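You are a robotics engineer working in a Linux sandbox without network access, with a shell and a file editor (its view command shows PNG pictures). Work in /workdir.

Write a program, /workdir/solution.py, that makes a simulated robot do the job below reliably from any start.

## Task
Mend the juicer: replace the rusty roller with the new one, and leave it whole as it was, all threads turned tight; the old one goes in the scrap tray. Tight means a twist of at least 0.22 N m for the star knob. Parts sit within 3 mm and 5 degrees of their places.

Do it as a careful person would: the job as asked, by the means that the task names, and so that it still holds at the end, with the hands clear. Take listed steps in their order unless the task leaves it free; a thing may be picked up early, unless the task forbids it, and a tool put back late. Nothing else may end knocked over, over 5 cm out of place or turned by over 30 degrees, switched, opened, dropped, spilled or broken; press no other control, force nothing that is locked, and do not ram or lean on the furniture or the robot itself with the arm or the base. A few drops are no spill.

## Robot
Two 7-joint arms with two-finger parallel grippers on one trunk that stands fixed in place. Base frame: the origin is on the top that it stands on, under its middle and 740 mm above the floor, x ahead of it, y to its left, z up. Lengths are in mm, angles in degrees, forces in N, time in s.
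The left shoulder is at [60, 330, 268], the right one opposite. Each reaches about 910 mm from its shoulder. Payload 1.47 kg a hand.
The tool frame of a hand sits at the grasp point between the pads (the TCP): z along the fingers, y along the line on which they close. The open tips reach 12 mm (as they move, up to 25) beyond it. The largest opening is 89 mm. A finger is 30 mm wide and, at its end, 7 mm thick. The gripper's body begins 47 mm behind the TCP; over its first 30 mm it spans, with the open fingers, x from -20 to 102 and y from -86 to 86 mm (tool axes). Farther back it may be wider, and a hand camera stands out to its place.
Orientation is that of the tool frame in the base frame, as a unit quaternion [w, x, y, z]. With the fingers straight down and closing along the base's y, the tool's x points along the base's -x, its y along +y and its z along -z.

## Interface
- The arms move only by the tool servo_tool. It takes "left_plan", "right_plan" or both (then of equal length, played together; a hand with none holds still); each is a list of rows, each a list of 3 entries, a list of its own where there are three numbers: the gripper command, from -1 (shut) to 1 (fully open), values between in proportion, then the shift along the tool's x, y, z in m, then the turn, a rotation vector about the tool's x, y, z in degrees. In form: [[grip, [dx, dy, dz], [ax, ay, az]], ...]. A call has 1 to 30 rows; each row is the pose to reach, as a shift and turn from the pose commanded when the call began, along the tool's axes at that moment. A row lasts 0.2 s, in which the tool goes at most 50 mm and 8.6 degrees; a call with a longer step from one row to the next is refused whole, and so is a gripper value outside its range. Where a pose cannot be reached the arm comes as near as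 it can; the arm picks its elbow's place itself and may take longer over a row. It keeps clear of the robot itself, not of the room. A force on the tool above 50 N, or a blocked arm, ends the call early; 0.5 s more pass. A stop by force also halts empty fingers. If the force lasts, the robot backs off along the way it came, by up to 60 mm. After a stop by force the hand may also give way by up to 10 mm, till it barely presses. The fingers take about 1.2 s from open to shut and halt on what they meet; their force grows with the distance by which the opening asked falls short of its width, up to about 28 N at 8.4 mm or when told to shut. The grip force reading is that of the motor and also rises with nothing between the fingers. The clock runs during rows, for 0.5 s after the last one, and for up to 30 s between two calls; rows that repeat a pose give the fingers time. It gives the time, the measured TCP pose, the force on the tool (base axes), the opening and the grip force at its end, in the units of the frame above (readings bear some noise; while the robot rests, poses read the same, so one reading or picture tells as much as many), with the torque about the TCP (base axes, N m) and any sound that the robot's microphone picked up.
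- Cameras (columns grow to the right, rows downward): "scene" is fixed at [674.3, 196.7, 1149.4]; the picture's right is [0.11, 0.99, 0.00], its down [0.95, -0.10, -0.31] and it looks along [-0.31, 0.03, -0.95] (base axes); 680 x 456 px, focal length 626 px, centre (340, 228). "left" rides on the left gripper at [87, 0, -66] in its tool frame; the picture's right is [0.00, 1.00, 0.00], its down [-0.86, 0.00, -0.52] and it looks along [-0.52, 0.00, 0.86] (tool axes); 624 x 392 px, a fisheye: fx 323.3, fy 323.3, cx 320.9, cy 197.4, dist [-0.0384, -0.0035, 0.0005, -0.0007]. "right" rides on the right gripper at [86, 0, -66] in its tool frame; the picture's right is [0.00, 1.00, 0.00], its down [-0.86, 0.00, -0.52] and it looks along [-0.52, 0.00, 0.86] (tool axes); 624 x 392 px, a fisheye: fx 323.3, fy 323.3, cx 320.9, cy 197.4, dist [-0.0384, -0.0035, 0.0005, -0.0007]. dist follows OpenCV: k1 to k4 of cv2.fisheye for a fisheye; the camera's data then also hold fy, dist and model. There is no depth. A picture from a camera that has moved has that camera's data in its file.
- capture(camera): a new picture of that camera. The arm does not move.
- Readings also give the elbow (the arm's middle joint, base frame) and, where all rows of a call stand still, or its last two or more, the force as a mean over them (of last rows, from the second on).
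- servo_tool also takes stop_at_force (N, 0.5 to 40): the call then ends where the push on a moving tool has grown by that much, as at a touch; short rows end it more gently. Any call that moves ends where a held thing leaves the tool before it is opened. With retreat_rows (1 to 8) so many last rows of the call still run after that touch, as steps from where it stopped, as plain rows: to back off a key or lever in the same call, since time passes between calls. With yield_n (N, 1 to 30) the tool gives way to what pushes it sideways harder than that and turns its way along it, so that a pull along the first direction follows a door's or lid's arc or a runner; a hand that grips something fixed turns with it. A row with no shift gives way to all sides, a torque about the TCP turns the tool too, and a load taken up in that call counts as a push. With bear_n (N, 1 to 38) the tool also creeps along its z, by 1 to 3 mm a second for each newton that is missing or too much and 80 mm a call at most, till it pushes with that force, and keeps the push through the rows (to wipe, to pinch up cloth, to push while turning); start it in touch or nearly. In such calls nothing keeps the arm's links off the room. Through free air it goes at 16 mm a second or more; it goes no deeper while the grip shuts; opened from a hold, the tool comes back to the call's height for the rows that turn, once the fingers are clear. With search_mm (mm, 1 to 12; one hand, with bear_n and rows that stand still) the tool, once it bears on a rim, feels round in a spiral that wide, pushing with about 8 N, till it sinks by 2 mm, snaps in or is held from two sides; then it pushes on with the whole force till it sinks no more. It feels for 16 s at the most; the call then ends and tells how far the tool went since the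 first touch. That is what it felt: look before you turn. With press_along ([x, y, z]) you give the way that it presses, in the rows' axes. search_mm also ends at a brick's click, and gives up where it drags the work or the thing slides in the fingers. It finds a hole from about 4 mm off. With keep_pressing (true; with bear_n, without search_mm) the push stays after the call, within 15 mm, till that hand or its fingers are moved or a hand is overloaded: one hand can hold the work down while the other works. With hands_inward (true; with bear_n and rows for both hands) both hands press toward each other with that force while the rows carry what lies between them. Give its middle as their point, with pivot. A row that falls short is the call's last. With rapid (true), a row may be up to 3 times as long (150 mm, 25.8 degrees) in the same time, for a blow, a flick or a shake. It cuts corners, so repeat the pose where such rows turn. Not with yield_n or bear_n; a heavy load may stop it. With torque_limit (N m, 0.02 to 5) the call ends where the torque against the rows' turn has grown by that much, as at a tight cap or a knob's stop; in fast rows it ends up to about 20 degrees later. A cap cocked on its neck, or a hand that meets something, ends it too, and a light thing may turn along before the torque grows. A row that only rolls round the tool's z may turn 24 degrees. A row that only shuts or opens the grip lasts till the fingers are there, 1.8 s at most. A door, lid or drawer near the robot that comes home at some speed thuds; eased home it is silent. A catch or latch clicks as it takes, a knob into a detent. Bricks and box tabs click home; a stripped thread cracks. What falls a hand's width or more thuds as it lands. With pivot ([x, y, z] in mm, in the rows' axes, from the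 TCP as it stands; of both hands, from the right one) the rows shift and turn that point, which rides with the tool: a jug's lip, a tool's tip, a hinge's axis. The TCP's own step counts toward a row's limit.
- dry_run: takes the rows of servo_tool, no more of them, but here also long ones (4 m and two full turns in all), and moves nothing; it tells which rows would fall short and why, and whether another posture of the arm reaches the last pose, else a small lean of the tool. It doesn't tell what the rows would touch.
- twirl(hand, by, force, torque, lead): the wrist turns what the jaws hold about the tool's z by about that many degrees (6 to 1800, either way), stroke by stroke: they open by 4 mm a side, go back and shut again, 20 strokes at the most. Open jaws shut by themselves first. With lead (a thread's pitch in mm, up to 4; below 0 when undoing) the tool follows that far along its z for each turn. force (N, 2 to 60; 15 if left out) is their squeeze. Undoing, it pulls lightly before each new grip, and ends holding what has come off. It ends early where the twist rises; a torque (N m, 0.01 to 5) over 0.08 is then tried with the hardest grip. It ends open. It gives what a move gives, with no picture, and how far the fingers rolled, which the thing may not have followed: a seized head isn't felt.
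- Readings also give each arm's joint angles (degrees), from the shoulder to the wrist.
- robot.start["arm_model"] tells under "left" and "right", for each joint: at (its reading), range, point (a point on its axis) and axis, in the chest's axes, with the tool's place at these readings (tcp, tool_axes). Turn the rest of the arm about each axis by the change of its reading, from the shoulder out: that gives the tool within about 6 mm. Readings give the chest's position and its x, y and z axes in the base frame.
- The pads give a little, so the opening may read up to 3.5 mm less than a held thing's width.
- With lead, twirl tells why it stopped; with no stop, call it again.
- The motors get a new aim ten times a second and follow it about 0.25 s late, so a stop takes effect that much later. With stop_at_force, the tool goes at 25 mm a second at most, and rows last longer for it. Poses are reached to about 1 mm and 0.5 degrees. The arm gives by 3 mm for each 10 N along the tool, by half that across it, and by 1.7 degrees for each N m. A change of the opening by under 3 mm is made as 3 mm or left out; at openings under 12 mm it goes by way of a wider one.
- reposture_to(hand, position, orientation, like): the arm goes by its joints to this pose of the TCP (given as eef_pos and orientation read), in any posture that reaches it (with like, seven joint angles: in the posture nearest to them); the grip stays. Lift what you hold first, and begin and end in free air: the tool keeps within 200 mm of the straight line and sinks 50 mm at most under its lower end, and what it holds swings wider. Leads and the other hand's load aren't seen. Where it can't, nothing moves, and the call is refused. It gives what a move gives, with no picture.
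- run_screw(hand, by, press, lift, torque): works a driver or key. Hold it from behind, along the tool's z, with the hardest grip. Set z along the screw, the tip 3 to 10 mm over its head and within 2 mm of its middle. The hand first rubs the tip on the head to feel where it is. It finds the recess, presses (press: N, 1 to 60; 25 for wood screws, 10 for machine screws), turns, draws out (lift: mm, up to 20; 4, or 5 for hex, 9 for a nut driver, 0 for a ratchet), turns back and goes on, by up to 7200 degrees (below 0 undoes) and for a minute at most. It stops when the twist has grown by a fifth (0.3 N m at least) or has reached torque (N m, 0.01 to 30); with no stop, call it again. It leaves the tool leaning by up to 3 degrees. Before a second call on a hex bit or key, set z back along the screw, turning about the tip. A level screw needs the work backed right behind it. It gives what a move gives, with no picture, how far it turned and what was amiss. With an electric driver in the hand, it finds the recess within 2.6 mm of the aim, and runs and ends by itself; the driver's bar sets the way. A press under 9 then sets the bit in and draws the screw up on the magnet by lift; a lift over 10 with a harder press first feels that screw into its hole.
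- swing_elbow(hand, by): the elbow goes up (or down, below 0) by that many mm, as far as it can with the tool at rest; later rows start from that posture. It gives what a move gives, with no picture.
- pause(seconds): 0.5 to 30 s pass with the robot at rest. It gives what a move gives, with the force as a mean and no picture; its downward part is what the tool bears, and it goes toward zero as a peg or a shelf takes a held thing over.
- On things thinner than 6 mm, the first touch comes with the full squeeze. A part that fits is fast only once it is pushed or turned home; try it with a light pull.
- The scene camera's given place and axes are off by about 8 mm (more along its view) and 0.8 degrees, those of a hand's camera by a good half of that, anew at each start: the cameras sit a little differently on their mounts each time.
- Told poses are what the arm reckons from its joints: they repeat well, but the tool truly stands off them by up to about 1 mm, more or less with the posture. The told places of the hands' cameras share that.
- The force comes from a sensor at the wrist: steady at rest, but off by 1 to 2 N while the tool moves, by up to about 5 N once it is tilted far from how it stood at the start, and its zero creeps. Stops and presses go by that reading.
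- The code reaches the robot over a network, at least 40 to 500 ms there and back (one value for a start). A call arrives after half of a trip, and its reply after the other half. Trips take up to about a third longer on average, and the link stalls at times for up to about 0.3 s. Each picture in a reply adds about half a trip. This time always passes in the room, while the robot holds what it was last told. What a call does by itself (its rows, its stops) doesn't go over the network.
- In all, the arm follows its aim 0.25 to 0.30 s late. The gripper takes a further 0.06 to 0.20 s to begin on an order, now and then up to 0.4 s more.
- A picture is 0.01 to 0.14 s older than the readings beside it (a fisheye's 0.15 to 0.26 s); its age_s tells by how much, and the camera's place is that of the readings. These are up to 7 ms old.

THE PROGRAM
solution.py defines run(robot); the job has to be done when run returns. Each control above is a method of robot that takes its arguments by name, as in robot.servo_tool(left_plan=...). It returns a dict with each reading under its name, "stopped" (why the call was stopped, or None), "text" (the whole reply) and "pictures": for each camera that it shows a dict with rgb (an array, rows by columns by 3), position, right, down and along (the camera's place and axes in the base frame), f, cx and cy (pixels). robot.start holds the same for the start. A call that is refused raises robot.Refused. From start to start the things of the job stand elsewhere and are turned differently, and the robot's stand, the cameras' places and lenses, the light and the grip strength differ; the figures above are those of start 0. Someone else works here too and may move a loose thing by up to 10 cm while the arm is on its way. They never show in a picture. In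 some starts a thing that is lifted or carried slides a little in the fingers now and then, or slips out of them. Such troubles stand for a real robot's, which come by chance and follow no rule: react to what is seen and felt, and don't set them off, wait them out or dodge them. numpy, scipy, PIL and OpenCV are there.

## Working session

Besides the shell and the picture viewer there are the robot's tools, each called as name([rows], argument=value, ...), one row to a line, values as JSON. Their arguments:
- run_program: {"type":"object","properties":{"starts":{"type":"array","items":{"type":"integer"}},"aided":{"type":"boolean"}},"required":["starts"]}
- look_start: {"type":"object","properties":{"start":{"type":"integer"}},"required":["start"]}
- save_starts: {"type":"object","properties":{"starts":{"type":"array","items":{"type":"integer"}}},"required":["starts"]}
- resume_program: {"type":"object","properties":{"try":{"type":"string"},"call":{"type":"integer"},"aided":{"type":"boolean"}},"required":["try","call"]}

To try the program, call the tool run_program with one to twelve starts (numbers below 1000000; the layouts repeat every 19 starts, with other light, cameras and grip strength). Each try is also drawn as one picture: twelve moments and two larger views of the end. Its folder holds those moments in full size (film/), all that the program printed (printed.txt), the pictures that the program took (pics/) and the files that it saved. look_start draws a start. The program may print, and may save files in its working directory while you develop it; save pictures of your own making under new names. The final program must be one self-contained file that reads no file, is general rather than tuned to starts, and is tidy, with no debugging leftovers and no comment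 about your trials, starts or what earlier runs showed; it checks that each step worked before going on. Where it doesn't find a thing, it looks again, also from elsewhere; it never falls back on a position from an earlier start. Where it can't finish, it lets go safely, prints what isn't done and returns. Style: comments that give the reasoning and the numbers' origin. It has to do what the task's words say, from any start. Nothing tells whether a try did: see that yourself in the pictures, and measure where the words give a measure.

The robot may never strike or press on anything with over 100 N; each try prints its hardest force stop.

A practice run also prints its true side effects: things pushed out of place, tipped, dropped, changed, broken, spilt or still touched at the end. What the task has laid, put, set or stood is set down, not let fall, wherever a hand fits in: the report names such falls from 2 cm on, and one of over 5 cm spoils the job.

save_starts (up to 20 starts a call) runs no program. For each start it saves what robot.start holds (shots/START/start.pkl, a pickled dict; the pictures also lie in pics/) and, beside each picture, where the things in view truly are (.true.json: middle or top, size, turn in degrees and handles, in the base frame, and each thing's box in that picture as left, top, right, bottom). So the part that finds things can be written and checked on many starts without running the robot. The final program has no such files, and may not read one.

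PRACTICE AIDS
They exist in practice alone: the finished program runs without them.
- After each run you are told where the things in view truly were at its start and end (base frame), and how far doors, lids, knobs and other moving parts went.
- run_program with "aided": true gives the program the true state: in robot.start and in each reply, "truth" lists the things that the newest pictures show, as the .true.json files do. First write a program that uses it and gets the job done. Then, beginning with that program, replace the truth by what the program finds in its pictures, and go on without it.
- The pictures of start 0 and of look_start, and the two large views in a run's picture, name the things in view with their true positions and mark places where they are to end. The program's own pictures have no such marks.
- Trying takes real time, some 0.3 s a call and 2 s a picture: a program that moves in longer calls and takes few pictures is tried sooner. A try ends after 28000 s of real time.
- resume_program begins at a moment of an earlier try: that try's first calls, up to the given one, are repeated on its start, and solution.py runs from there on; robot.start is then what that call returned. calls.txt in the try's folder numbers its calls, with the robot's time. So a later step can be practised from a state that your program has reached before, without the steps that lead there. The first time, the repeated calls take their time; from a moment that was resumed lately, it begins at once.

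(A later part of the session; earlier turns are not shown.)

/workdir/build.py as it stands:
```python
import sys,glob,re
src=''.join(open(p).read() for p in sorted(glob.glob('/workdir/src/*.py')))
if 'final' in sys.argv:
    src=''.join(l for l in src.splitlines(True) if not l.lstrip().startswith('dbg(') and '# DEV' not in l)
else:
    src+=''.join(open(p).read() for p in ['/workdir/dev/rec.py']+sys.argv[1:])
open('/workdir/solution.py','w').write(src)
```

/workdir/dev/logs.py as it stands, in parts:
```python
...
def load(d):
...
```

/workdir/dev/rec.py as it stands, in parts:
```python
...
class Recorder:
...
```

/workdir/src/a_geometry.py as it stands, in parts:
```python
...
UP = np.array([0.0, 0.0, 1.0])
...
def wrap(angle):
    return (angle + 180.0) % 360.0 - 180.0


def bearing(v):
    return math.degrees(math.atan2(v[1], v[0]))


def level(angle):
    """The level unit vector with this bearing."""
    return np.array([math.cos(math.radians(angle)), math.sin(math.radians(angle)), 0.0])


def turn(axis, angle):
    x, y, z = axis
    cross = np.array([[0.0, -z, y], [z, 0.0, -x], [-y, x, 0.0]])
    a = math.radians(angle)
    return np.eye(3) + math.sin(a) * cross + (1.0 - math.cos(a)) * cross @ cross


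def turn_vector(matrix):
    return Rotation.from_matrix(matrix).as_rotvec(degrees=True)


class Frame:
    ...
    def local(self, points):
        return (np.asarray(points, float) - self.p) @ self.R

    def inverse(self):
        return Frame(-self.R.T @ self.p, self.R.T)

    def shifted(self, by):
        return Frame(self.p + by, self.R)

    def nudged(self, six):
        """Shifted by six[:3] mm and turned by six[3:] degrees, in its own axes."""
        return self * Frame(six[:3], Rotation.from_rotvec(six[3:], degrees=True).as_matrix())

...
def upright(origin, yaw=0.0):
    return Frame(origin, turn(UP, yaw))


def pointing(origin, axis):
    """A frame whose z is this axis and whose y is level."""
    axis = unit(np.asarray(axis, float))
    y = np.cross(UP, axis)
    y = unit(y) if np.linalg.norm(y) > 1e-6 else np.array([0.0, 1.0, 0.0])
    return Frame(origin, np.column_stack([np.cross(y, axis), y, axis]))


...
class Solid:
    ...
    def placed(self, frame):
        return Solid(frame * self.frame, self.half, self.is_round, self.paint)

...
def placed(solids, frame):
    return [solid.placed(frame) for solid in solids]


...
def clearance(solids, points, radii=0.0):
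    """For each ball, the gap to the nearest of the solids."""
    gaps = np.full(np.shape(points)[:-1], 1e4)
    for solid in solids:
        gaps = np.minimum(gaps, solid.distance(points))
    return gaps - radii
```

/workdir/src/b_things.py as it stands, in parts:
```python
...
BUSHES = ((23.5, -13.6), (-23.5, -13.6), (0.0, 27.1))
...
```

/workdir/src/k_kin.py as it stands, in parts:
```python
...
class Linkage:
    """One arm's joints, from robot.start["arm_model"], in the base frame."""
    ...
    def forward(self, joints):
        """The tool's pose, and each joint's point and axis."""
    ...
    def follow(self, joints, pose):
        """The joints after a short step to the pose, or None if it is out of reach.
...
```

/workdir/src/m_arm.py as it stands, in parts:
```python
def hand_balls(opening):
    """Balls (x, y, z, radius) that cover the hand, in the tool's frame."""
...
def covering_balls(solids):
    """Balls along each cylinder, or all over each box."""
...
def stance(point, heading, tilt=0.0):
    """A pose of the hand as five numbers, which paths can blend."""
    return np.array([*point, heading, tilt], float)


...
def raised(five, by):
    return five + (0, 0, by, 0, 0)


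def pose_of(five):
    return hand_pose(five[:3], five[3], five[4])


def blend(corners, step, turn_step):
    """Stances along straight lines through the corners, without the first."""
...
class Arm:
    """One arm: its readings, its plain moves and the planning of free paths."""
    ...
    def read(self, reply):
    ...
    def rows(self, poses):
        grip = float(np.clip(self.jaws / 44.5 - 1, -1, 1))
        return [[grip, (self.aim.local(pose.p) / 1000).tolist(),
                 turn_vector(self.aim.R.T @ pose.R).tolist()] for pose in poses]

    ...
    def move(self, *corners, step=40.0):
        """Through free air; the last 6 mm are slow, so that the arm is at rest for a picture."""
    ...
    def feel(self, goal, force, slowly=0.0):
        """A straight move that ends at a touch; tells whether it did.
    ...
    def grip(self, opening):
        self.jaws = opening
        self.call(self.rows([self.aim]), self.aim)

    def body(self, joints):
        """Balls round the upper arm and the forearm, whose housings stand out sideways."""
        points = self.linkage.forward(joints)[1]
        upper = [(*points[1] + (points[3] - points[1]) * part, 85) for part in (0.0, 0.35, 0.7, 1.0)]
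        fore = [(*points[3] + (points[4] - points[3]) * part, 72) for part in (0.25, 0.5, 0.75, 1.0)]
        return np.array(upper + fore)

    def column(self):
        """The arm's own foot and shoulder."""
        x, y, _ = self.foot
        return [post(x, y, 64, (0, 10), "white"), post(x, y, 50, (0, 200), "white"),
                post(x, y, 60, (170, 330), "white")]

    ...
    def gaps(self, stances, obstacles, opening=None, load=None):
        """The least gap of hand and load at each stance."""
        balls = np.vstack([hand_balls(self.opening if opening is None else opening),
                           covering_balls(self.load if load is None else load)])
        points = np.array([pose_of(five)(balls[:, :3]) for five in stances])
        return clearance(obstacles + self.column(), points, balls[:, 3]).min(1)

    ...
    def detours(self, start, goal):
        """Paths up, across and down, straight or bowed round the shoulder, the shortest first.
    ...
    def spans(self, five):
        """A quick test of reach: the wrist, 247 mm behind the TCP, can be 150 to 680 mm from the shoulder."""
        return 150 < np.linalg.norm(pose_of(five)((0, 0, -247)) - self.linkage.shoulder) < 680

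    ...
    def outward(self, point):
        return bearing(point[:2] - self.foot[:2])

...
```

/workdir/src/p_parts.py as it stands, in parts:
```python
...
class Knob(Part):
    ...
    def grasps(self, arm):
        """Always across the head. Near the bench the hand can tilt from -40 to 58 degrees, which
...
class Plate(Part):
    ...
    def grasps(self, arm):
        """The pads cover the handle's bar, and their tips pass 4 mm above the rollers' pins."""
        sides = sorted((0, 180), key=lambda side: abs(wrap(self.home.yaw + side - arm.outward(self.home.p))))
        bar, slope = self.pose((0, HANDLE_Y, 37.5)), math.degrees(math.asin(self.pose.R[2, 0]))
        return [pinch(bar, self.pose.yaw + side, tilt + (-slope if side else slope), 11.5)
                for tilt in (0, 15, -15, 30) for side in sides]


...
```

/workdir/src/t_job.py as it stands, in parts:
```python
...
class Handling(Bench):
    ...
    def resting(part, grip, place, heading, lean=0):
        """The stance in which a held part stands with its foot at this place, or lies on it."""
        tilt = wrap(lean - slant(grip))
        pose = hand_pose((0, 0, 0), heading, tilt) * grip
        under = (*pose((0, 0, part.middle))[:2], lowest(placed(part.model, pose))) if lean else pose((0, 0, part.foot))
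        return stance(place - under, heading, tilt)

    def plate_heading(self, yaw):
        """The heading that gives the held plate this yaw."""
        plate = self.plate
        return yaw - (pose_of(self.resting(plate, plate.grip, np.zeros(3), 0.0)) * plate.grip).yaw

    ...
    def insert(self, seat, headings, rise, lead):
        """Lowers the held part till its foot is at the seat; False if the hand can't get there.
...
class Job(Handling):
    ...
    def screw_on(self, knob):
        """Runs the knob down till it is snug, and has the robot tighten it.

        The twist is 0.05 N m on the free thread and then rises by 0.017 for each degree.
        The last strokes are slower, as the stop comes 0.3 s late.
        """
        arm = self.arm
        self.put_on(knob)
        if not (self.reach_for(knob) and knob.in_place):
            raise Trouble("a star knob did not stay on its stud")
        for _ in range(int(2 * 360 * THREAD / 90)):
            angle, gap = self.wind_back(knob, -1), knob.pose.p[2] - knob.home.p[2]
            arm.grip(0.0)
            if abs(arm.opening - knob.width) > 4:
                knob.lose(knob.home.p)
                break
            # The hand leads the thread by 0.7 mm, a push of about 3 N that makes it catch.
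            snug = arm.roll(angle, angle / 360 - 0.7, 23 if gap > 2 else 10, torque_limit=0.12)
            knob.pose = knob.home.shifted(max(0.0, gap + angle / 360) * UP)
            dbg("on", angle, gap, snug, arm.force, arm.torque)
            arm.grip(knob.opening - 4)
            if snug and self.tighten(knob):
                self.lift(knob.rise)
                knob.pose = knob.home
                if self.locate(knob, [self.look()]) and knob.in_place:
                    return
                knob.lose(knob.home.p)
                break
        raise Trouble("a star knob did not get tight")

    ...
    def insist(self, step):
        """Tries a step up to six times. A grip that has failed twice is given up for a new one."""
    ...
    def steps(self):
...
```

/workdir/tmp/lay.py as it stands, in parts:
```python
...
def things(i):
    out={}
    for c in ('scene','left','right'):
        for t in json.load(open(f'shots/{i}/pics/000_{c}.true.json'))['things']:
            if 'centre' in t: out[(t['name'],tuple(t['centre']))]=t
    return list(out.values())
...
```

```bash
cd /workdir && cat > dev/world.py <<'EOF'
"""kinematic stand-in for the robot and the things, to test planning and recovery offline"""
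import pickle,sys,os,time,numpy as np,itertools,traceback
os.environ['OMP_NUM_THREADS']='1'
sys.path.insert(0,'/workdir'); sys.path.insert(0,'/workdir/tmp')
os.chdir('/workdir')
import types,glob
S=types.ModuleType('S')
_src=''.join(open(p).read() for p in sorted(glob.glob('/workdir/src/*.py')))
_src=''.join(('\n' if '# DEV' in l else l) for l in _src.splitlines(True))
open('/workdir/tmp/S.py','w').write(_src)
exec(compile(_src,'/workdir/tmp/S.py','exec'),S.__dict__)
from scipy.spatial.transform import Rotation
from lay import things
np.set_printoptions(precision=1,suppress=True,linewidth=170)
V=int(os.environ.get('V',0))
LOG=[]
def dbg(*a):
    if a[0] in('TROUBLE','GAVE UP'): LOG.append(' '.join(map(str,a)))
    if V and a[0] not in('stroke','on'): print(*a)
S.dbg=dbg; S._tb=traceback
F=S.Frame
class World:
    class Refused(Exception): pass
    def __init__(s,i,seed=0,slip=0,mover=0,jitter=0):
        s.rng=np.random.default_rng(seed); s.slip=slip; s.mover=mover
        s.start=pickle.load(open(f'/workdir/shots/{i}/start.pkl','rb')); s.state=dict(s.start); s.state.pop('pictures'); s.state['stopped']=None; s.state['text']=''
        s.K={h:S.Linkage(s.start['arm_model'][h],F(s.start['chest position'],np.array(s.start['chest axes']).T)) for h in('left','right')}
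        t=things(i); pl=[x for x in t if x['name']=='green cheek plate'][0]
        s.J=S.upright(np.array(pl['centre'])-S.turn(S.UP,pl['yaw'])@[0,6.4,pl['centre'][2]],pl['yaw'])
        s.new=None; s.leaf=None
        for x in t:
            if x['name']=='roller' and np.linalg.norm(s.J.local(x['centre'])[:2])>60:
                s.new=F(x['centre'],S.turn(S.UP,x['yaw'])@S.turn((1,0,0),x['tilt']))
            if x['name']=='leaflet':
                s.leaf=S.upright(np.array(x['centre'])*(1,1,0),x['yaw'])*F((0,-67,0))
        s.new=s.new or NEW.get(i%19) and NEW[i%19](s.J)
        s.leaf=s.leaf or LEAF.get(i%19) and LEAF[i%19](s.J)
        if jitter:
            D=F(np.r_[s.rng.normal(0,jitter,2),0]); s.J=D*s.J; s.new=D*s.new; s.leaf=s.leaf and D*s.leaf
        s.held=None; s.calls=0; s.worst=(1e9,''); s.events=[]
    def bind(s,job):
        s.job=job; J=s.J; mid=np.mean(S.BUSHES,0)
        s.T={job.plate:J*F(S.PLATE_SEAT*S.UP),job.new:s.new,job.tray:J*F((-260,20,0)),job.block:J*F((220,20,0)),job.leaflet:s.leaf}
        for k,(x,y) in zip(job.knobs,S.STUDS): s.T[k]=J*F((x,y,S.KNOB_SEAT))
        for k,(x,y) in zip(job.rollers,S.BUSHES): s.T[k]=J*F((x,y,S.ROLLER_SEAT))
        s.old=job.rollers[0]
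    def pose(s,h):
        st=s.state; w,x,y,z=st[h+'_orientation']; return F(st[h+'_eef_pos'],Rotation.from_quat([x,y,z,w]).as_matrix())
    def threaded(s,p):
        if not isinstance(p,S.Knob): return None
        q=s.J.local(s.T[p].p)
        return q[2]-S.KNOB_SEAT if abs(abs(q[0])-84)<3 and abs(q[1])<3 and q[2]<S.KNOB_SEAT+6.01 else None
    def solids(s,*without):
        out=S.placed(S.ROOM+S.BED+S.FITTINGS,s.J)+S.MAST
        for p,T in s.T.items():
            if T is not None and p not in without: out+=S.placed(p.model,T)
        return out
    def free(s,p,T,gap=3):
        b=S.covering_balls(S.placed(p.model,T)); so=[x for x in s.solids(p) if x.paint!='wood']+s.job.arm.column()+s.job.idle.column()
        return S.clearance(so,b[:,:3],b[:,3]).min()>gap and s.J.local(T.p)[1]>-290
    def settle(s,p,T):
        q=s.J.local(T.p)
        if isinstance(p,S.Roller):
            if T.R[2,2]<0: T=T*S.HALF_TURN
            if T.R[2,2]>0.97 and np.linalg.norm(q[:2]-S.BUSHES[0])<4: return s.J*F((*S.BUSHES[0],82))
            if T.R[2,2]>0.97 and np.linalg.norm(q[:2]-(220,20))<4: return s.J*F((220,20,65))
            tq=s.T[s.job.tray].local(T.p)
            if abs(tq[0])<80 and abs(tq[1])<50: return S.pointing(s.T[s.job.tray]((0,0,26)),s.T[s.job.tray].R[:,0])
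            if T.R[2,2]>0.999: return S.upright((*T.p[:2],62))
            return S.pointing((*T.p[:2],22),T.R[:,2]*(1,1,0))
        if isinstance(p,S.Knob):
            if abs(abs(q[0])-84)<3 and abs(q[1])<3 and q[2]>120: return s.J*F((np.sign(q[0])*84,0,min(q[2],137)))
            if T.R[2,2]>0.93: return S.upright(T.p*(1,1,0))
            if T.R[2,2]<-0.8: return S.pointing((*T.p[:2],27),-S.UP)
            a=S.level(S.bearing(T.R[:,2])); return S.pointing(T((0,0,20.75))*(1,1,0)+17*S.UP-20.75*a,a)
        if np.linalg.norm(q[:2])<3: return s.J*F((0,0,123))
        return S.upright(T.p*(1,1,0),T.yaw)
    def drop(s):
        p=s.held; s.held=None
        for r in np.linspace(20,300,60):
            at=s.T[p].p*(1,1,0)+np.r_[s.rng.normal(0,r/2,2),0]; a=S.level(s.rng.uniform(0,360))
            if isinstance(p,S.Roller): T=S.pointing(at+22*S.UP,a)
            elif isinstance(p,S.Knob): T=[S.upright(at),S.pointing(at+27*S.UP,-S.UP),S.pointing(at+17*S.UP,a)][s.rng.integers(3)]
            else: T=S.upright(at,s.T[p].yaw+s.rng.normal(0,20))
            if s.free(p,T): break
        s.T[p]=T; s.events.append(f'drop {p.name} {s.J.local(T.p)} z{T.R[2,2]:.0f}')
        if V: print('!!',s.events[-1])
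    def shove(s):
        loose=[p for p,T in s.T.items() if T is not None and p is not s.held and p.handled and T.p[2]<63 and not (p is s.old)]
        if not loose: return
        p=min(loose,key=lambda p:np.linalg.norm(s.T[p].p-s.job.arm.pose.p))
        if np.linalg.norm(s.T[p].p-s.job.arm.pose.p)<90: return
        for _ in range(20):
            T=s.T[p].shifted(s.rng.uniform(40,100)*S.level(s.rng.uniform(0,360)))
            if s.free(p,T,20): s.T[p]=T; s.events.append(f'move {p.name} {s.J.local(T.p)}'); break
        if V: print('!!',s.events[-1:])
    def run_rows(s,h,rows):
        st=s.state; P=s.pose(h); q=np.array(st[h+'_joint angles'],float); pd=np.zeros(3); Q=P; out=[]
        for g,d,r in rows:
            d=np.array(d)*1000; N=P.nudged(np.r_[d,r]); tv=S.turn_vector(Q.R.T@N.R)
            n=int(max(np.linalg.norm(N.p-Q.p)/50,np.linalg.norm(tv)/12))+1
            for j in range(n):
                M=F(Q.p+(N.p-Q.p)*(j+1)/n,Q.R@Rotation.from_rotvec(tv*(j+1)/n,degrees=True).as_matrix())
                K=s.K[h]; K.range=K.range+(-2.5,2.5); q2=K.follow(q,M); K.range=K.range-(-2.5,2.5)
                if q2 is None: return out+[None]
                q=q2
            out.append((N,q,np.linalg.norm(d-pd),tv)); pd=d; Q=N
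        return out
    def servo_tool(s,**k):
        h='left' if 'left_plan' in k else 'right'; st=s.state; rows=k[h+'_plan']; s.calls+=1
        if not 1<=len(rows)<=30: raise s.Refused('rows')
        arm=[a for a in s.job.arms if a.hand==h][0]; other=[a for a in s.job.arms if a.hand!=h][0]
        want=(rows[0][0]+1)*44.5; P=s.pose(h); st['stopped']=None; force=0
        if s.held is not None and arm is s.job.arm and want>s.held.width:
            s.T[s.held]=s.settle(s.held,s.T[s.held]); s.held=None
        if s.held is None and arm is s.job.arm and want<10 and st[h+'_opening']>10:
            for p,T in s.T.items():
                if p.handled and T is not None:
                    c=P.local(T((0,6.5,37.5)) if p is s.job.plate else T((0,0,p.middle)))
                    if abs(c[1])<8 and np.linalg.norm(c-(0,0,12))<30: s.held=p; s.grip=(P.inverse()*T).shifted((0,-c[1],0))
        st[h+'_opening']=s.held.width if s.held is not None and arm is s.job.arm else want
        for step in s.run_rows(h,rows):
            if step is None: st['text']='out of reach'; s.events.append('SHORT '+'/'.join(f.name for f in traceback.extract_stack()[-7:-3])); break
            N,q,d,tv=step
            if not(d<=50.01 and (np.linalg.norm(tv)<=8.6 or (np.linalg.norm(tv[:2])<1e-3 and abs(tv[2])<=24))): raise s.Refused(f'step {d} {tv}')
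            x,y,z,w=Rotation.from_matrix(N.R).as_quat(); st.update({h+'_eef_pos':N.p,h+'_orientation':[w,x,y,z],h+'_joint angles':q}); st['t']+=0.2
            if s.held is not None and arm is s.job.arm:
                gap=s.threaded(s.held)
                if gap is not None and (gap<5.99 or tv[2]>1):
                    gap=min(6,gap-tv[2]/360); s.T[s.held]=F((*s.T[s.held].p[:2],S.KNOB_SEAT+max(gap,0)),s.T[s.held].R); force=-8*(gap<5.99)
                    if gap<=0 and 'torque_limit' in k: st['stopped']='the torque grew'; break
                else:
                    s.T[s.held]=N*s.grip
                    if s.rng.random()<s.slip*d/1000 and N.p[2]>70 and 'stop_at_force' not in k: s.drop(); st['stopped']='it left the tool'; st[h+'_opening']=0; break
            if d>0.1 or abs(tv[2])>1:
                b=S.hand_balls(st[h+'_opening']); near=[p for p,T in s.T.items() if T is not None and p.handled and (p is s.held or np.linalg.norm(N.local(T.p)[:2])<12)]
                so=s.solids(*near)+other.solids(); g=S.clearance(so+arm.column(),N(b[:,:3]),b[:,3]).min(); b=arm.body(q)[1:]; g2=S.clearance(so,b[:,:3],b[:,3]).min()
                if min(g,g2)<s.worst[0]: s.worst=(round(min(g,g2),1),('hand ' if g<g2 else 'arm ')+'/'.join(f.name for f in traceback.extract_stack()[-8:-3]))
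        if 'stop_at_force' not in k and s.rng.random()<s.mover: s.shove()
        st['t']+=0.9; st[h+'_ft_force']=[0,0,force]
        return dict(st)
    def swing_elbow(s,hand,by):
        K=s.K[hand]; q=np.array(s.state[hand+'_joint angles'],float); P=s.pose(hand); s.state['stopped']=None
        for _ in range(60):
            tool,pts,ax=K.forward(q); Jm=np.vstack([np.cross(ax,tool.p-pts).T/300,ax.T]); n=np.linalg.svd(Jm)[2][-1]
            gz=np.cross(ax[:3],pts[3]-pts[:3])[:,2]@n[:3]
            q2=K.follow(q+np.sign(gz)*n*3,P)
            if q2 is None or ((q2<K.range[:,0]+3)|(q2>K.range[:,1]-3)).any() or K.forward(q2)[1][3][2]<pts[3][2]+0.2: break
            q=q2
        s.state[hand+'_joint angles']=q
        return dict(s.state)
    def twirl(s,**k): return {**s.state,'stopped':'the twist at the wrist rose to the torque asked for'}
    def dry_run(s,**k):
        h='left' if 'left_plan' in k else 'right'
        return dict(text='rows fall short' if None in s.run_rows(h,k[h+'_plan']) else 'ok',stopped=None)
    def capture(s,camera): return dict(text='',stopped=None,pictures=s.start['pictures'])
NEW={}; LEAF={3:lambda J:J*S.upright((-28.7,307.7,0),-0.8)}
class Dummy:
    def __init__(s,arm): s.P=arm.pose; s.told=s.camera=F()
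class Job(S.Job):
    def look(s): return Dummy(s.arm)
    def spot_juicer(s,views): return s.robot.J.nudged(np.r_[s.robot.rng.normal(0,5,2),0,0,0,0.5])
    def rustiness(s,p): return float(p is s.rollers[0])
    def bare(s,points,views): return np.ones(len(points))
    def check_grip(s): pass
    def locate(s,part,views,area=None):
        T=s.robot.T[part]
        if T is None: return False
        if area is None and np.abs(T.p-part.pose.p)[:2].max()>170: return False
        def sees(v):
            q=v.P.local(T.p)-(87,0,-66); q=np.array([q[1],q@(-.86,0,-.52),q@(-.52,0,.86)]); a=np.arctan2(np.hypot(*q[:2]),q[2])*323*q[:2]/np.hypot(*q[:2])
            return abs(a[0])<290 and abs(a[1])<190
        if not any(map(sees,views)): return False
        if len(views)==1 and part.pose is not None and abs(T.R[2,2]-part.pose.R[2,2])>0.3: return False
        if isinstance(part,S.Roller) and T.R[2,2]<0: T=T*S.HALF_TURN
        part.pose=T.shifted(np.r_[s.robot.rng.normal(0,0.3,2),0])
        if isinstance(part,S.Roller) and part.standing and part.home: part.pose=S.upright(part.pose.p,part.home.yaw)
        return True
def touch_down(s,goal,force,slowly): s.feel(goal,force); return 0.0
S.Arm.touch_down=touch_down
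S.fit=lambda views,model,pose,*a,**k:(W.J,0.7)
def go(i,seed=0,**k):
    global W
    W=World(i,seed,**k); job=Job(W); W.bind(job); LOG.clear(); t0=time.time()
    if W.new is None or W.leaf is None: return print(i,'no truth',W.new is None,W.leaf is None)
    done='DONE'
    for name,step in job.steps():
        if V: print('STEP',name)
        try: job.insist(step)
        except S.Trouble as e:
            done=f'FAILED {name}: {e}'; break
    ok=all(W.threaded(k_) is not None and W.threaded(k_)<0.1 for k_ in job.knobs) and np.linalg.norm(W.J.local(W.T[job.new].p)-(23.5,-13.6,82))<3 and np.linalg.norm(W.T[job.tray].local(W.T[W.old].p))<40
    print(i,seed,done,'ok' if ok else 'NOT OK',f"t={W.state['t']:.0f} cpu={time.time()-t0:.0f} worst={W.worst}",W.events[:6] or '',*[ '\n     '+l[:150] for l in list(dict.fromkeys(LOG))[:4] if V or not ok or not(W.slip or W.mover)],flush=True)
    return job
if __name__=='__main__':
    k={a.split('=')[0]:float(a.split('=')[1]) for a in sys.argv[1:] if '=' in a}; seed=int(k.pop('seed',0))
    for i in [int(a) for a in sys.argv[1:] if '=' not in a] or range(19): go(i,seed,**k)
EOF
python3 - <<'EOF'
import re
p='/workdir/src/t_job.py'; s=open(p).read()
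s=s.replace("23 if gap > 2 else 10,","23 if gap > 2 else 11,")
open(p,'w').write(s)
EOF
(timeout 550 python3 dev/world.py 0 1 2 3 4 5 6 7 8 9 > tmp/o1.txt 2>&1 &  timeout 550 python3 dev/world.py 10 11 12 13 14 15 16 17 18 > tmp/o2.txt 2>&1; wait); cat tmp/o1.txt tmp/o2.txt
```

```text
0 0 DONE ok t=756 cpu=13 worst=(np.float64(3.5), 'hand fit_new_roller/insert/touch_down/feel/play')  
     TROUBLE the cheek plate is out of reach ['lift_plate', 'take']
1 0 FAILED putting the rusty roller in the scrap tray: the rusty roller is out of reach NOT OK t=349 cpu=6 worst=(np.float64(4.0), 'hand take/reach_for/descend/feel/play')  
     TROUBLE the rusty roller is out of reach ['scrap']
2 0 FAILED putting the cheek plate back: the cheek plate is out of reach NOT OK t=433 cpu=19 worst=(np.float64(2.9), 'hand fit_new_roller/reach_for/descend/feel/play')  
     TROUBLE the cheek plate is out of reach ['refit_plate', 'take']
3 0 DONE ok t=704 cpu=10 worst=(np.float64(2.7), 'hand fit_new_roller/insert/touch_down/feel/play') 
4 0 DONE ok t=692 cpu=8 worst=(np.float64(3.8), 'hand scrap/pick_up/lift/feel/play') 
5 no truth False True
6 0 DONE ok t=695 cpu=8 worst=(np.float64(4.0), 'hand take/reach_for/descend/feel/play') 
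7 0 FAILED putting the rusty roller in the scrap tray: the rusty roller is out of reach NOT OK t=348 cpu=6 worst=(np.float64(4.0), 'hand take/reach_for/descend/feel/play')  
     TROUBLE the rusty roller is out of reach ['scrap']
8 0 FAILED putting the cheek plate back: the cheek plate is out of reach NOT OK t=419 cpu=9 worst=(np.float64(3.8), 'hand scrap/pick_up/lift/feel/play')  
     TROUBLE the cheek plate is out of reach ['refit_plate', 'take']
9 0 FAILED tightening the first star knob: a star knob did not stay on its stud NOT OK t=873 cpu=16 worst=(np.float64(3.8), 'hand scrap/pick_up/lift/feel/play')  
     TROUBLE a star knob did not get tight ['<lambda>', 'screw_on'] 
     TROUBLE a star knob did not stay on its stud ['<lambda>', 'screw_on']
10 0 DONE ok t=695 cpu=8 worst=(np.float64(4.0), 'hand take/reach_for/descend/feel/play') 
11 0 DONE ok t=698 cpu=8 worst=(np.float64(3.2), 'hand take/reach_for/descend/feel/play') 
12 0 FAILED putting the cheek plate back: the cheek plate can't be brought to its place NOT OK t=485 cpu=23 worst=(np.float64(3.6), 'hand fit_new_roller/insert/touch_down/feel/play')  
     TROUBLE the cheek plate can't be brought to its place ['refit_plate']
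13 0 DONE ok t=697 cpu=8 worst=(np.float64(3.6), 'hand fit_new_roller/insert/touch_down/feel/play') 
14 0 DONE ok t=696 cpu=9 worst=(np.float64(3.6), 'hand scrap/pick_up/lift/feel/play') 
15 0 FAILED putting the rusty roller in the scrap tray: the rusty roller is out of reach NOT OK t=349 cpu=6 worst=(np.float64(4.0), 'hand take/reach_for/descend/feel/play')  
     TROUBLE the rusty roller is out of reach ['scrap']
16 0 FAILED putting the rusty roller in the scrap tray: the rusty roller is out of reach NOT OK t=350 cpu=6 worst=(np.float64(4.0), 'hand take/reach_for/descend/feel/play')  
     TROUBLE the rusty roller is out of reach ['scrap']
17 0 FAILED putting the cheek plate back: the cheek plate can't be brought to its place NOT OK t=502 cpu=14 worst=(np.float64(3.9), 'hand stand_in_block/let_go/lift/feel/play')  
     TROUBLE the cheek plate can't be brought to its place ['refit_plate']
18 0 FAILED putting the rusty roller in the scrap tray: the rusty roller is out of reach NOT OK t=348 cpu=6 worst=(np.float64(4.0), 'hand take/reach_for/descend/feel/play')  
     TROUBLE the rusty roller is out of reach ['scrap']
```

```bash
cd /workdir && cat > tmp/w1.py <<'EOF'
import sys; sys.path.insert(0,'/workdir/dev')
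import world as Wd, numpy as np
S=Wd.S
def why(job,goals,rise,opening,load=None):
    arm=job.arm; ob=job.solids(); print('at',arm.at,arm.joints,'outward',arm.outward(arm.at))
    for g in goals:
        up=S.raised(g,rise); r=[arm.spans(g),arm.gaps([g],ob,opening,[])[0].round(1),arm.gaps(S.blend([g,up],8.,8.),ob,opening,[]).min().round(1),arm.gaps([arm.at,up],ob,opening,load)]
        res=[]
        for c in list(arm.detours(arm.at,up))[:12]:
            st=np.array([arm.at]+S.blend(c,12.,6.)); gp=arm.gaps(st,ob,opening,load)
            q=arm.joints; f=None; path=S.blend(c+[g+c[-1]-up],50.,15.); mg=1e9
            for n,five in enumerate(path):
                q2=arm.linkage.follow(q,S.pose_of(five))
                if q2 is None: f=f'{n}/{len(path)} q={q.round()}'; break
                q=q2; b=arm.body(q)[1:]; mg=min(mg,S.clearance(ob,b[:,:3],b[:,3]).min())
            res.append((int(gp.min()),int(mg),f))
        print(g,'rel',round(S.wrap(g[3]-arm.outward(g))),'r',np.linalg.norm(g[:2]-arm.foot[:2]).round(),r); print('   ',res[:3],sum(x[2] is None for x in res))
if __name__=='__main__':
    job=Wd.go(1); print(job.arm.linkage.range.T); why(job,job.old.grasps(job.arm),80,57)
    job=Wd.go(2); why(job,job.plate.grasps(job.arm)[:4],55,36)
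    job=Wd.go(8); why(job,job.plate.grasps(job.arm)[:2],55,36)
    for i in (12,17):
        job=Wd.go(i); p=job.plate; why(job,[job.resting(p,p.grip,p.home.p,job.plate_heading(p.home.yaw))] if job.held else p.grasps(job.arm)[:2],45,26)
EOF
python3 tmp/w1.py | cut -c1-330
```

```text
1 0 FAILED putting the rusty roller in the scrap tray: the rusty roller is out of reach NOT OK t=349 cpu=6 worst=(np.float64(4.0), 'hand take/reach_for/descend/feel/play')  
     TROUBLE the rusty roller is out of reach ['scrap']
[[-175. -116. -175.   -3. -175.  -95. -175.]
 [ 175.  118.  175.  181.  175.  178.  175.]]
at [452.9 445.3 230.   54.1   0. ] [-14.9 -11.4  -1.4 128.8  -0.3  62.6  38. ] outward 16.334416473967615
[214.2 247.5 115.   15.    0. ] rel 43 r 175.0 [np.True_, np.float64(5.0), np.float64(5.0), array([173.4,  38.1])]
    [(38, 145, '9/10 q=[ 12. -70.  16. 174.  16.  75.  29.]'), (38, 144, '11/12 q=[ 11. -70.  17. 174.  17.  75.  28.]'), (38, 142, '12/13 q=[ 10. -70.  18. 174.  18.  76.  27.]')] 0
[ 214.2  247.5  115.  -165.     0. ] rel -137 r 175.0 [np.True_, np.float64(5.0), np.float64(5.0), array([173.4,  38.1])]
    [(38, 173, '17/18 q=[  42.  -69.  -14.  174.  -14.   75. -124.]'), (38, 173, '19/20 q=[  42.  -69.  -15.  174.  -14.   75. -124.]'), (38, 175, '20/21 q=[  43.  -69.  -15.  174.  -14.   75. -124.]')] 0
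2 0 FAILED putting the cheek plate back: the cheek plate is out of reach NOT OK t=433 cpu=20 worst=(np.float64(2.9), 'hand fit_new_roller/reach_for/descend/feel/play')  
     TROUBLE the cheek plate is out of reach ['refit_plate', 'take']
at [285.  247.4 350.   15.   -0. ] [ 170.3   49.7 -163.   134.    12.9   94.3   17.5] outward -20.12259663566995
[287.7 476.5  49.   45.    0. ] rel 12 r 271.0 [np.True_, np.float64(11.5), np.float64(11.5), array([153.5,  39.8])]
    [(39, 159, '2/12 q=[ 163.   50. -172.  136.    6.   94.   16.]'), (39, 164, '3/14 q=[ 163.   44. -171.  133.    6.   91.   15.]'), (39, 169, '2/14 q=[ 167.   47. -169.  125.    9.  101.   17.]')] 0
[ 287.7  476.5   49.  -135.     0. ] rel -168 r 271.0 [np.True_, np.float64(11.5), np.float64(11.5), array([153.5,  39.8])]
    [(39, 1000000000, '0/17 q=[ 170.   50. -163.  134.   13.   94.   17.]'), (39, 174, '1/19 q=[ 170.   46. -164.  124.   12.  101.   18.]'), (39, 173, '2/21 q=[ 168.   44. -168.  132.    8.   91.   11.]')] 0
[285.6 474.4  48.6  45.   15. ] rel 12 r 268.0 [np.True_, np.float64(11.5), np.float64(11.5), array([153.5,  37.4])]
    [(37, 156, '2/12 q=[ 164.   55. -171.  139.    6.   90.   17.]'), (37, 141, '4/14 q=[ 159.   53. -172.  140.    3.   84.   19.]'), (37, 159, '3/14 q=[ 164.   52. -172.  129.    5.   96.   17.]')] 0
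[ 289.8  478.6   48.6 -135.    15. ] rel -168 r 274.0 [np.True_, np.float64(11.5), np.float64(11.5), array([153.5,  37.4])]
    [(37, 1000000000, '0/18 q=[ 170.   50. -163.  134.   13.   94.   17.]'), (37, 174, '1/20 q=[ 170.   46. -164.  124.   12.  101.   18.]'), (37, 173, '3/22 q=[ 171.   45. -172.  134.    6.   90.   -1.]')] 0
8 0 FAILED putting the cheek plate back: the cheek plate is out of reach NOT OK t=419 cpu=9 worst=(np.float64(3.8), 'hand scrap/pick_up/lift/feel/play')  
     TROUBLE the cheek plate is out of reach ['refit_plate', 'take']
at [ 318.5 -351.8  235.   -75.    -0. ] [ 165.1   44.6 -171.7  152.2    6.1   72.2   64.1] outward -4.789396265715783
[ 260.  -519.1   49.   -45.     0. ] rel -2 r 275.0 [np.True_, np.float64(11.5), np.float64(11.5), array([68.7, 39.8])]
    [(39, 1000000000, '0/9 q=[ 165.   45. -172.  152.    6.   72.   64.]'), (39, 1000000000, '0/11 q=[ 165.   45. -172.  152.    6.   72.   64.]'), (39, 1000000000, '0/9 q=[ 165.   45. -172.  152.    6.   72.   64.]')] 0
[ 260.  -519.1   49.   135.     0. ] rel 178 r 275.0 [np.True_, np.float64(11.5), np.float64(11.5), array([68.7, 39.8])]
    [(39, 1000000000, '0/19 q=[ 165.   45. -172.  152.    6.   72.   64.]'), (39, 1000000000, '0/21 q=[ 165.   45. -172.  152.    6.   72.   64.]'), (39, 1000000000, '0/21 q=[ 165.   45. -172.  152.    6.   72.   64.]')] 0
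12 0 FAILED putting the cheek plate back: the cheek plate can't be brought to its place NOT OK t=485 cpu=25 worst=(np.float64(3.6), 'hand fit_new_roller/insert/touch_down/feel/play')  
     TROUBLE the cheek plate can't be brought to its place ['refit_plate']
at [302.  490.7  89.   45.    0. ] [ 138.9   21.  -171.6  163.4    4.9   37.6    7.8] outward 33.563239287749994
[315.9 249.4 172.   45.    0. ] rel 62 r 268.0 [np.True_, np.float64(4.0), np.float64(11.5), array([40. , 24.1])]
    [(24, 1000000000, '0/9 q=[ 139.   21. -172.  163.    5.   38.    8.]'), (24, 1000000000, '0/11 q=[ 139.   21. -172.  163.    5.   38.    8.]'), (24, 1000000000, '0/11 q=[ 139.   21. -172.  163.    5.   38.    8.]')] 0
17 0 FAILED putting the cheek plate back: the cheek plate can't be brought to its place NOT OK t=502 cpu=14 worst=(np.float64(3.9), 'hand stand_in_block/let_go/lift/feel/play')  
     TROUBLE the cheek plate can't be brought to its place ['refit_plate']
at [301.3 490.1 169.   45.    0. ] [ 138.1   32.9 -171.8  156.6    5.3   56.2    7. ] outward 33.53301780964324
[316.3 249.8 172.   45.    0. ] rel 62 r 269.0 [np.True_, np.float64(4.0), np.float64(11.5), array([92.9, 24.1])]
    [(24, 1000000000, '0/7 q=[ 138.   33. -172.  157.    5.   56.    7.]'), (24, 1000000000, '0/9 q=[ 138.   33. -172.  157.    5.   56.    7.]'), (24, 1000000000, '0/9 q=[ 138.   33. -172.  157.    5.   56.    7.]')] 0
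```

```bash
cd /workdir && for r in 016_start0 016_start3 016_start6 016_start7; do echo $r; grep swing_elbow runs/$r/trace.txt | sed -e 's/.* \([lr]\) n=.* q=/\1/' | head -9 | tr -s ' ' | tr '\n' ' '; echo; done; grep -h "op=4[34]" runs/*start1/trace.txt | head -2 | cut -c1-260; python3 - <<'EOF'
import pickle
for i in range(19):
    s=pickle.load(open(f'/workdir/shots/{i}/start.pkl','rb')); print(i,[int(x) for x in s['left_joint angles']],[int(x) for x in s['right_joint angles']])
EOF
```

```text
016_start0
l[-32 -34 9 128 5 86 155] SHORT r[ -70 9 76 93 -8 85 -174] SHORT l[ 12 -6 -24 111 -2 75 2] SHORT l[ 32 0 17 144 0 37 0] SHORT l[ -12 -28 -9 169 -7 39 -130] SHORT l[ -12 -36 -9 166 -7 50 -130] SHORT l[ -12 -36 -9 166 -7 50 -130] SHORT l[ -12 -36 -9 166 -7 50 -130] SHORT l[ -12 -36 -9 166 -7 50 -130] SHORT 
016_start3
l[-45 -42 12 115 8 106 147] SHORT r[ 50 -3 4 87 0 96 -126] SHORT l[ 9 -14 -22 118 -5 74 5] SHORT l[ -4 -17 -36 159 -17 37 13] SHORT l[ 42 -9 8 154 2 35 -1] SHORT l[ 10 1 10 139 0 41 65] SHORT l[ 63 -50 3 156 2 74 34] SHORT l[ 28 -27 -25 144 -8 71 24] SHORT l[ 9 -44 -4 154 -4 70 52] SHORT 
016_start6
l[ 31 10 11 85 -2 84 -138] SHORT r[-36 -30 3 123 1 87 146] SHORT r[ 12 -16 -26 119 -7 75 6] SHORT r[ 25 -2 -14 145 -1 36 1] SHORT r[-21 -29 -18 169 -14 39 10] SHORT r[-13 -6 74 141 9 41 98] SHORT r[ -1 -2 -17 128 -1 54 1] SHORT r[ 67 -43 16 147 -4 85 124] SHORT r[ 91 -51 -15 155 -12 75 -23] SHORT 
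016_start7
l[-31 -43 10 127 7 95 157] SHORT r[ 29 10 12 86 -2 85 -139] SHORT l[ 77 -53 1 146 0 87 0] SHORT l[ 64 -13 -38 155 -14 36 10] SHORT l[ 55 -4 -41 147 -5 36 4] SHORT l[-18 -31 -29 165 -21 45 17] SHORT l[ 2 -13 -17 123 -4 70 41] SHORT l[ 3 -14 -17 124 -4 69 42] SHORT l[ 4 -14 -18 124 -5 69 42] SHORT 
  #39 t=89.0 mend/unscrew/grip l n=1  p=[299.1 314.5 161.5] h=131.3 ti=-0.1 F=[ 0.32 -0.02  0.25] T=[ 0.02  0.01 -0.01] op=43.5 gf=0.1 q=[ -6 -46  10 165   8  61 128]
  #40 t=93.1 mend/unscrew/roll l n=16  p=[299.  314.  165.5] h=-138.6 ti=0.0 F=[0.02 0.01 0.26] T=[ 0.02  0.02 -0.01] op=43.5 gf=0.0 q=[ 53 -63 -44 162 -40  76 -99]
0 [-47, -35, 18, 127, 10, 87, 148] [-66, 49, 107, 88, -48, 104, -145]
1 [-54, -38, 20, 120, 12, 96, 143] [38, 5, 9, 78, 0, 96, -131]
2 [-74, -23, 41, 97, 15, 100, 147] [40, 0, 4, 85, 0, 93, -135]
3 [-55, -43, 17, 114, 12, 107, 140] [50, -3, 4, 87, 0, 95, -125]
4 [42, 3, 5, 97, 0, 79, -131] [-56, -17, 30, 107, 8, 87, 152]
5 [44, -2, 10, 89, 0, 93, -125] [-56, -32, 18, 109, 10, 101, 141]
6 [30, 10, 10, 85, -1, 84, -138] [-57, -32, 18, 123, 9, 88, 137]
7 [-54, -47, 22, 126, 16, 98, 143] [29, 9, 12, 85, -2, 84, -138]
8 [33, 1, 13, 93, 0, 85, -133] [-55, -39, 23, 121, 14, 94, 145]
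9 [45, -6, 7, 99, 0, 86, -126] [-58, -28, 19, 121, 9, 85, 138]
10 [45, -6, 8, 96, 0, 89, -126] [-64, -21, 29, 112, 10, 86, 142]
11 [48, -4, 4, 85, 0, 98, -127] [-54, -36, 19, 115, 11, 98, 142]
12 [-57, -16, 28, 111, 7, 83, 148] [46, 7, 4, 88, 0, 84, -128]
13 [-60, -33, 29, 113, 15, 95, 146] [48, -4, 4, 87, 0, 97, -127]
14 [32, 10, 9, 81, -1, 87, -138] [-54, -27, 28, 114, 13, 89, 151]
15 [-50, -30, 15, 123, 7, 85, 142] [51, -1, 4, 84, 0, 96, -124]
16 [-53, -41, 20, 125, 13, 94, 143] [43, 2, 4, 91, 0, 86, -132]
17 [-54, -41, 23, 125, 15, 92, 144] [38, 0, 6, 92, 0, 88, -135]
18 [-58, -20, 28, 103, 9, 94, 149] [49, -2, 4, 83, 0, 98, -126]
```

```bash
cd /workdir && python3 - <<'EOF'
import sys,pickle,glob,numpy as np
sys.path.insert(0,'dev')
import world as Wd
S=Wd.S
np.set_printoptions(precision=0,suppress=True)
def load(r):
    f=open(f'runs/{r}/log.pkl','rb'); out=[]
    while True:
        try: out.append(pickle.load(f))
        except EOFError: return out
L=load('016_start6'); prev=L[0][2]
n=0
for name,k,rep,tag in L[1:]:
    if name=='swing_elbow' and k['hand']=='right' and n<9:
        n+=1; print(np.array(prev['right_joint angles']),np.array(prev['right_elbow']),'->',np.array(rep['right_joint angles']),np.array(rep['right_elbow']),round(rep['t']-prev['t'],1))
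        if n==6: print(rep['text'][:300])
    if 'right_joint angles' in rep: prev=rep
# extremes over all runs
for r in sorted(glob.glob('runs/01[3-6]_*')):
    L=load(r[5:]); 
    for h in('left','right'):
        q=np.array([x[2][h+'_joint angles'] for x in L if h+'_joint angles' in x[2]])
        if len(np.unique(q[:,3].round()))>20: print(r[5:],h[0],q.min(0),q.max(0))
EOF
```

```text
[-58. -32.  18. 123.   9.  88. 138.] [  13. -225.  543.] -> [-36. -30.   3. 123.   1.  87. 146.] [ -21. -268.  548.] 1.2
[ 12. -15. -26. 119.  -7.  75.   6.] [  33. -359.  563.] -> [ 12. -16. -26. 119.  -7.  75.   6.] [  33. -359.  563.] 11.8
[ 25.  -2. -14. 145.  -1.  36.   1.] [ 104. -323.  562.] -> [ 25.  -2. -14. 145.  -1.  36.   1.] [ 104. -323.  562.] 1.2
[-21. -29. -18. 169. -14.  39.  10.] [ -39. -310.  548.] -> [-21. -29. -18. 169. -14.  39.  10.] [ -38. -310.  548.] 1.2
[-13.  -6.  74. 141.   9.  41.  98.] [  54. -277.  561.] -> [-13.  -6.  74. 141.   9.  41.  98.] [  54. -277.  561.] 1.3
[ -1.  -2. -17. 128.  -1.  54.   1.] [ 100. -346.  563.] -> [ -1.  -2. -17. 128.  -1.  54.   1.] [ 100. -346.  563.] 0.9
t: 432.1
left_eef_pos: [253.4, 278.1, 330.1]
left_orientation: [0.001, 0.992, 0.129, 0.0]
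left_ft_force: [-0.3, -0.8, -0.1]
left_wrist_torque: [0.12, -0.03, 0.02]
left_opening: 0.0
left_grasp_force: 22.9
left_joint angles: [-6.0, -57.3, 11.0, 141.6, 9.4, 95.2, 15.6]
left_elbow: [-157.0, 297.1, 470.1
[ 40. -52.  35. 147.  10.  86. 106.] [-116. -441.  481.] -> [ 67. -43.  16. 147.  -4.  85. 124.] [ -16. -474.  517.] 1.2
[110. -58. -29. 154. -25.  80. -10.] [ 162. -529.  464.] -> [ 91. -51. -15. 155. -12.  75. -23.] [  78. -527.  491.] 3.0
[ 26. -48. -27. 158. -22.  69.  90.] [ -97. -434.  498.] -> [ 11. -44. -14. 158. -11.  66.  80.] [-103. -375.  513.] 1.2
013_start4 r [ -56.  -82.  -28.  108.  -14.   22. -136.] [ 62.  16.  46. 176.  46. 100. 153.]
014_start0 l [ -47.  -47.  -35.  112.  -25.   27. -128.] [ 57.  19.  53. 161.  15.  97. 155.]
014_start1 l [ -54.  -79.  -56.  121. -100.   15. -114.] [ 98.  18.  38. 178.  31. 114. 149.]
014_start10 r [ -65.  -69.  -33.  112.  -29.   24. -124.] [ 51.   4.  35. 176.  33.  94. 151.]
014_start14 r [ -55.  -96.  -61.  109.  -61.   23. -123.] [ 78.  26.  37. 178.  35. 103. 157.]
014_start2 l [ -74.  -65.  -57.   98.  -86.   17. -130.] [ 90.  16.  41. 175.  36. 102. 151.]
014_start3 l [ -56.  -61.  -34.  115.  -30.   24. -124.] [ 57.  14. 109. 168.  28. 108. 147.]
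014_start4 r [ -56.  -82.  -34.  108.  -23.   22. -134.] [ 64.  15.  46. 177.  46. 100. 153.]
014_start6 r [ -68.  -68.  -42.  112.  -32.   23. -117.] [ 59.   1. 126. 175.  42.  93. 147.]
016_start0 l [ -47.  -50.  -55.  111.  -37.   27. -130.] [ 57.   9.  19. 169.  11.  97. 155.]
016_start3 l [ -56.  -78.  -56.  115.  -48.   22. -118.] [ 88.   9.  87. 174.  31. 108. 147.]
016_start6 r [ -58.  -88.  -92.  119.  -64.   22. -142.] [118.  14.  77. 175.  58. 103. 146.]
016_start7 l [-54. -88. -78. 121. -64.  23. -94.] [102.   8.  22. 172.  16. 103. 157.]
```

```bash
cd /workdir && cat > dev/e7.py <<'EOF'

def run(robot):
    robot = Recorder(robot)
    job = Job(robot); arm = job.arms[1]
    arm.move(stance((400, -330, 330), 20))
    arm.jaws = 30; arm.grip(30)
    for step in (20, 20, -40, -60, 60, 90, -90):
        q = arm.joints + (step, 0, -step, 0, 0, 0, 0)
        like = arm.linkage.follow(q, arm.pose)
        x, y, z, w = Rotation.from_matrix(arm.aim.R).as_quat()
        if like is None: print('none'); like = q
        t = robot.t
        try:
            r = robot.reposture_to(hand='right', position=arm.aim.p.tolist(), orientation=[w, x, y, z], like=like.tolist())
        except robot.Refused as e:
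            print('refused', e); continue
        arm.read(r)
        print(step, like.round(), arm.joints.round(), arm.pose.p - arm.aim.p, round(r['t'] - t, 1), r['stopped'], arm.opening, [l for l in r['text'].split('\n') if not l.startswith(('left', 'right', 't:', 'chest'))])
    arm.move(stance((400, -330, 300), 20)); print(arm.pose.p, arm.joints.round())
EOF
python3 build.py dev/e7.py; python3 - <<'EOF'
import sys,pickle,numpy as np
sys.path.insert(0,'/workdir/dev')
import world as Wd
S=Wd.S; W=Wd.World(1); K=W.K['left']
for q4 in (0,10,20,30,40,170,174,176,178,181):
    T,p,a=K.forward(np.array([0,0,0,q4,0,0,0.])); print(q4,np.linalg.norm(T((0,0,-247))-K.shoulder).round(),np.linalg.norm(p[5]-p[1]).round(),T.local(p[5]))
print(K.forward(np.zeros(7))[1:])
EOF
```

```text
0 643.0 636.0 [ -76.    -0.1 -246.8]
10 658.0 645.0 [ -76.    -0.1 -246.8]
20 668.0 649.0 [ -76.    -0.1 -246.8]
30 672.0 648.0 [ -76.    -0.1 -246.8]
40 672.0 642.0 [ -76.    -0.1 -246.8]
170 264.0 191.0 [ -76.    -0.1 -246.8]
174 243.0 170.0 [ -76.    -0.1 -246.8]
176 233.0 160.0 [ -76.    -0.1 -246.8]
178 222.0 149.0 [ -76.    -0.1 -246.8]
181 207.0 134.0 [ -76.    -0.1 -246.8]
(array([[  59.9,  330.1,  268.1],
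       [  59.9,  330.1,  268.1],
       [  59.9,  330.1,  561.1],
       [ 112.4,  330.1,  561.2],
       [  34.9,  330.1,  903.7],
       [  34.9,  330.1,  903.7],
       [ -41.1,  330.1, 1000.7]]), array([[ 0.,  0., -1.],
       [-0.,  1.,  0.],
       [-0., -0., -1.],
       [-0.,  1., -0.],
       [-0., -0., -1.],
       [-0.,  1., -0.],
       [-0., -0., -1.]]))
```

run_program(starts=[1])

```text
start 1: the program crashed; ended at 5 s after 1 calls; force stops 1, the hardest at 61 N; side effects: none; picture: runs/017_start1/film.png
truly, at the start (base frame, mm): roller middle [247.0, 281.0, 82.0], turned -135.0 degrees; roller middle [-17.0, 216.0, 62.0], turned -91.0 degrees; roller middle [259.0, 235.0, 82.0], turned -135.0 degrees; green cheek plate middle [245.0, 250.0, 145.0], turned -135.0 degrees; star knob middle [300.0, 314.0, 145.0], turned -135.0 degrees; star knob middle [181.0, 195.0, 145.0], turned -135.0 degrees; rusty roller middle [214.0, 248.0, 82.0], turned -135.0 degrees; cane scrap top [438.0, 424.0, 4.0], turned -135.0 degrees; leaflet middle [492.0, 93.0, 133.0], turned -140.0 degrees; scrap tray middle [438.0, 424.0, 18.0], turned -135.0 degrees
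truly, at the end (base frame, mm): roller middle [247.0, 281.0, 82.0], turned -135.0 degrees; roller middle [-17.0, 216.0, 62.0], turned -91.0 degrees; roller middle [259.0, 235.0, 82.0], turned -135.0 degrees; green cheek plate middle [245.0, 250.0, 145.0], turned -135.0 degrees; star knob middle [300.0, 314.0, 145.0], turned -135.0 degrees; star knob middle [181.0, 195.0, 145.0], turned -135.0 degrees; rusty roller middle [214.0, 248.0, 82.0], turned -135.0 degrees; cane scrap top [438.0, 424.0, 4.0], turned -135.0 degrees; scrap tray middle [438.0, 424.0, 18.0], turned -135.0 degrees
Traceback (most recent call last):
  File "solution.py", line 1950, in run
    arm.move(stance((400, -330, 330), 20))
    ~~~~~~~~^^^^^^^^^^^^^^^^^^^^^^^^^^^^^^
  File "solution.py", line 717, in move
    raise Trouble(f"a move through free air ended early ({stopped})")
<run_path>.Trouble: a move through free air ended early (stopped in row 20 (right hand): the force on the tool passed its limit at 61 N (the readings are from after the stop); the commanded pose is now the measured one)
```

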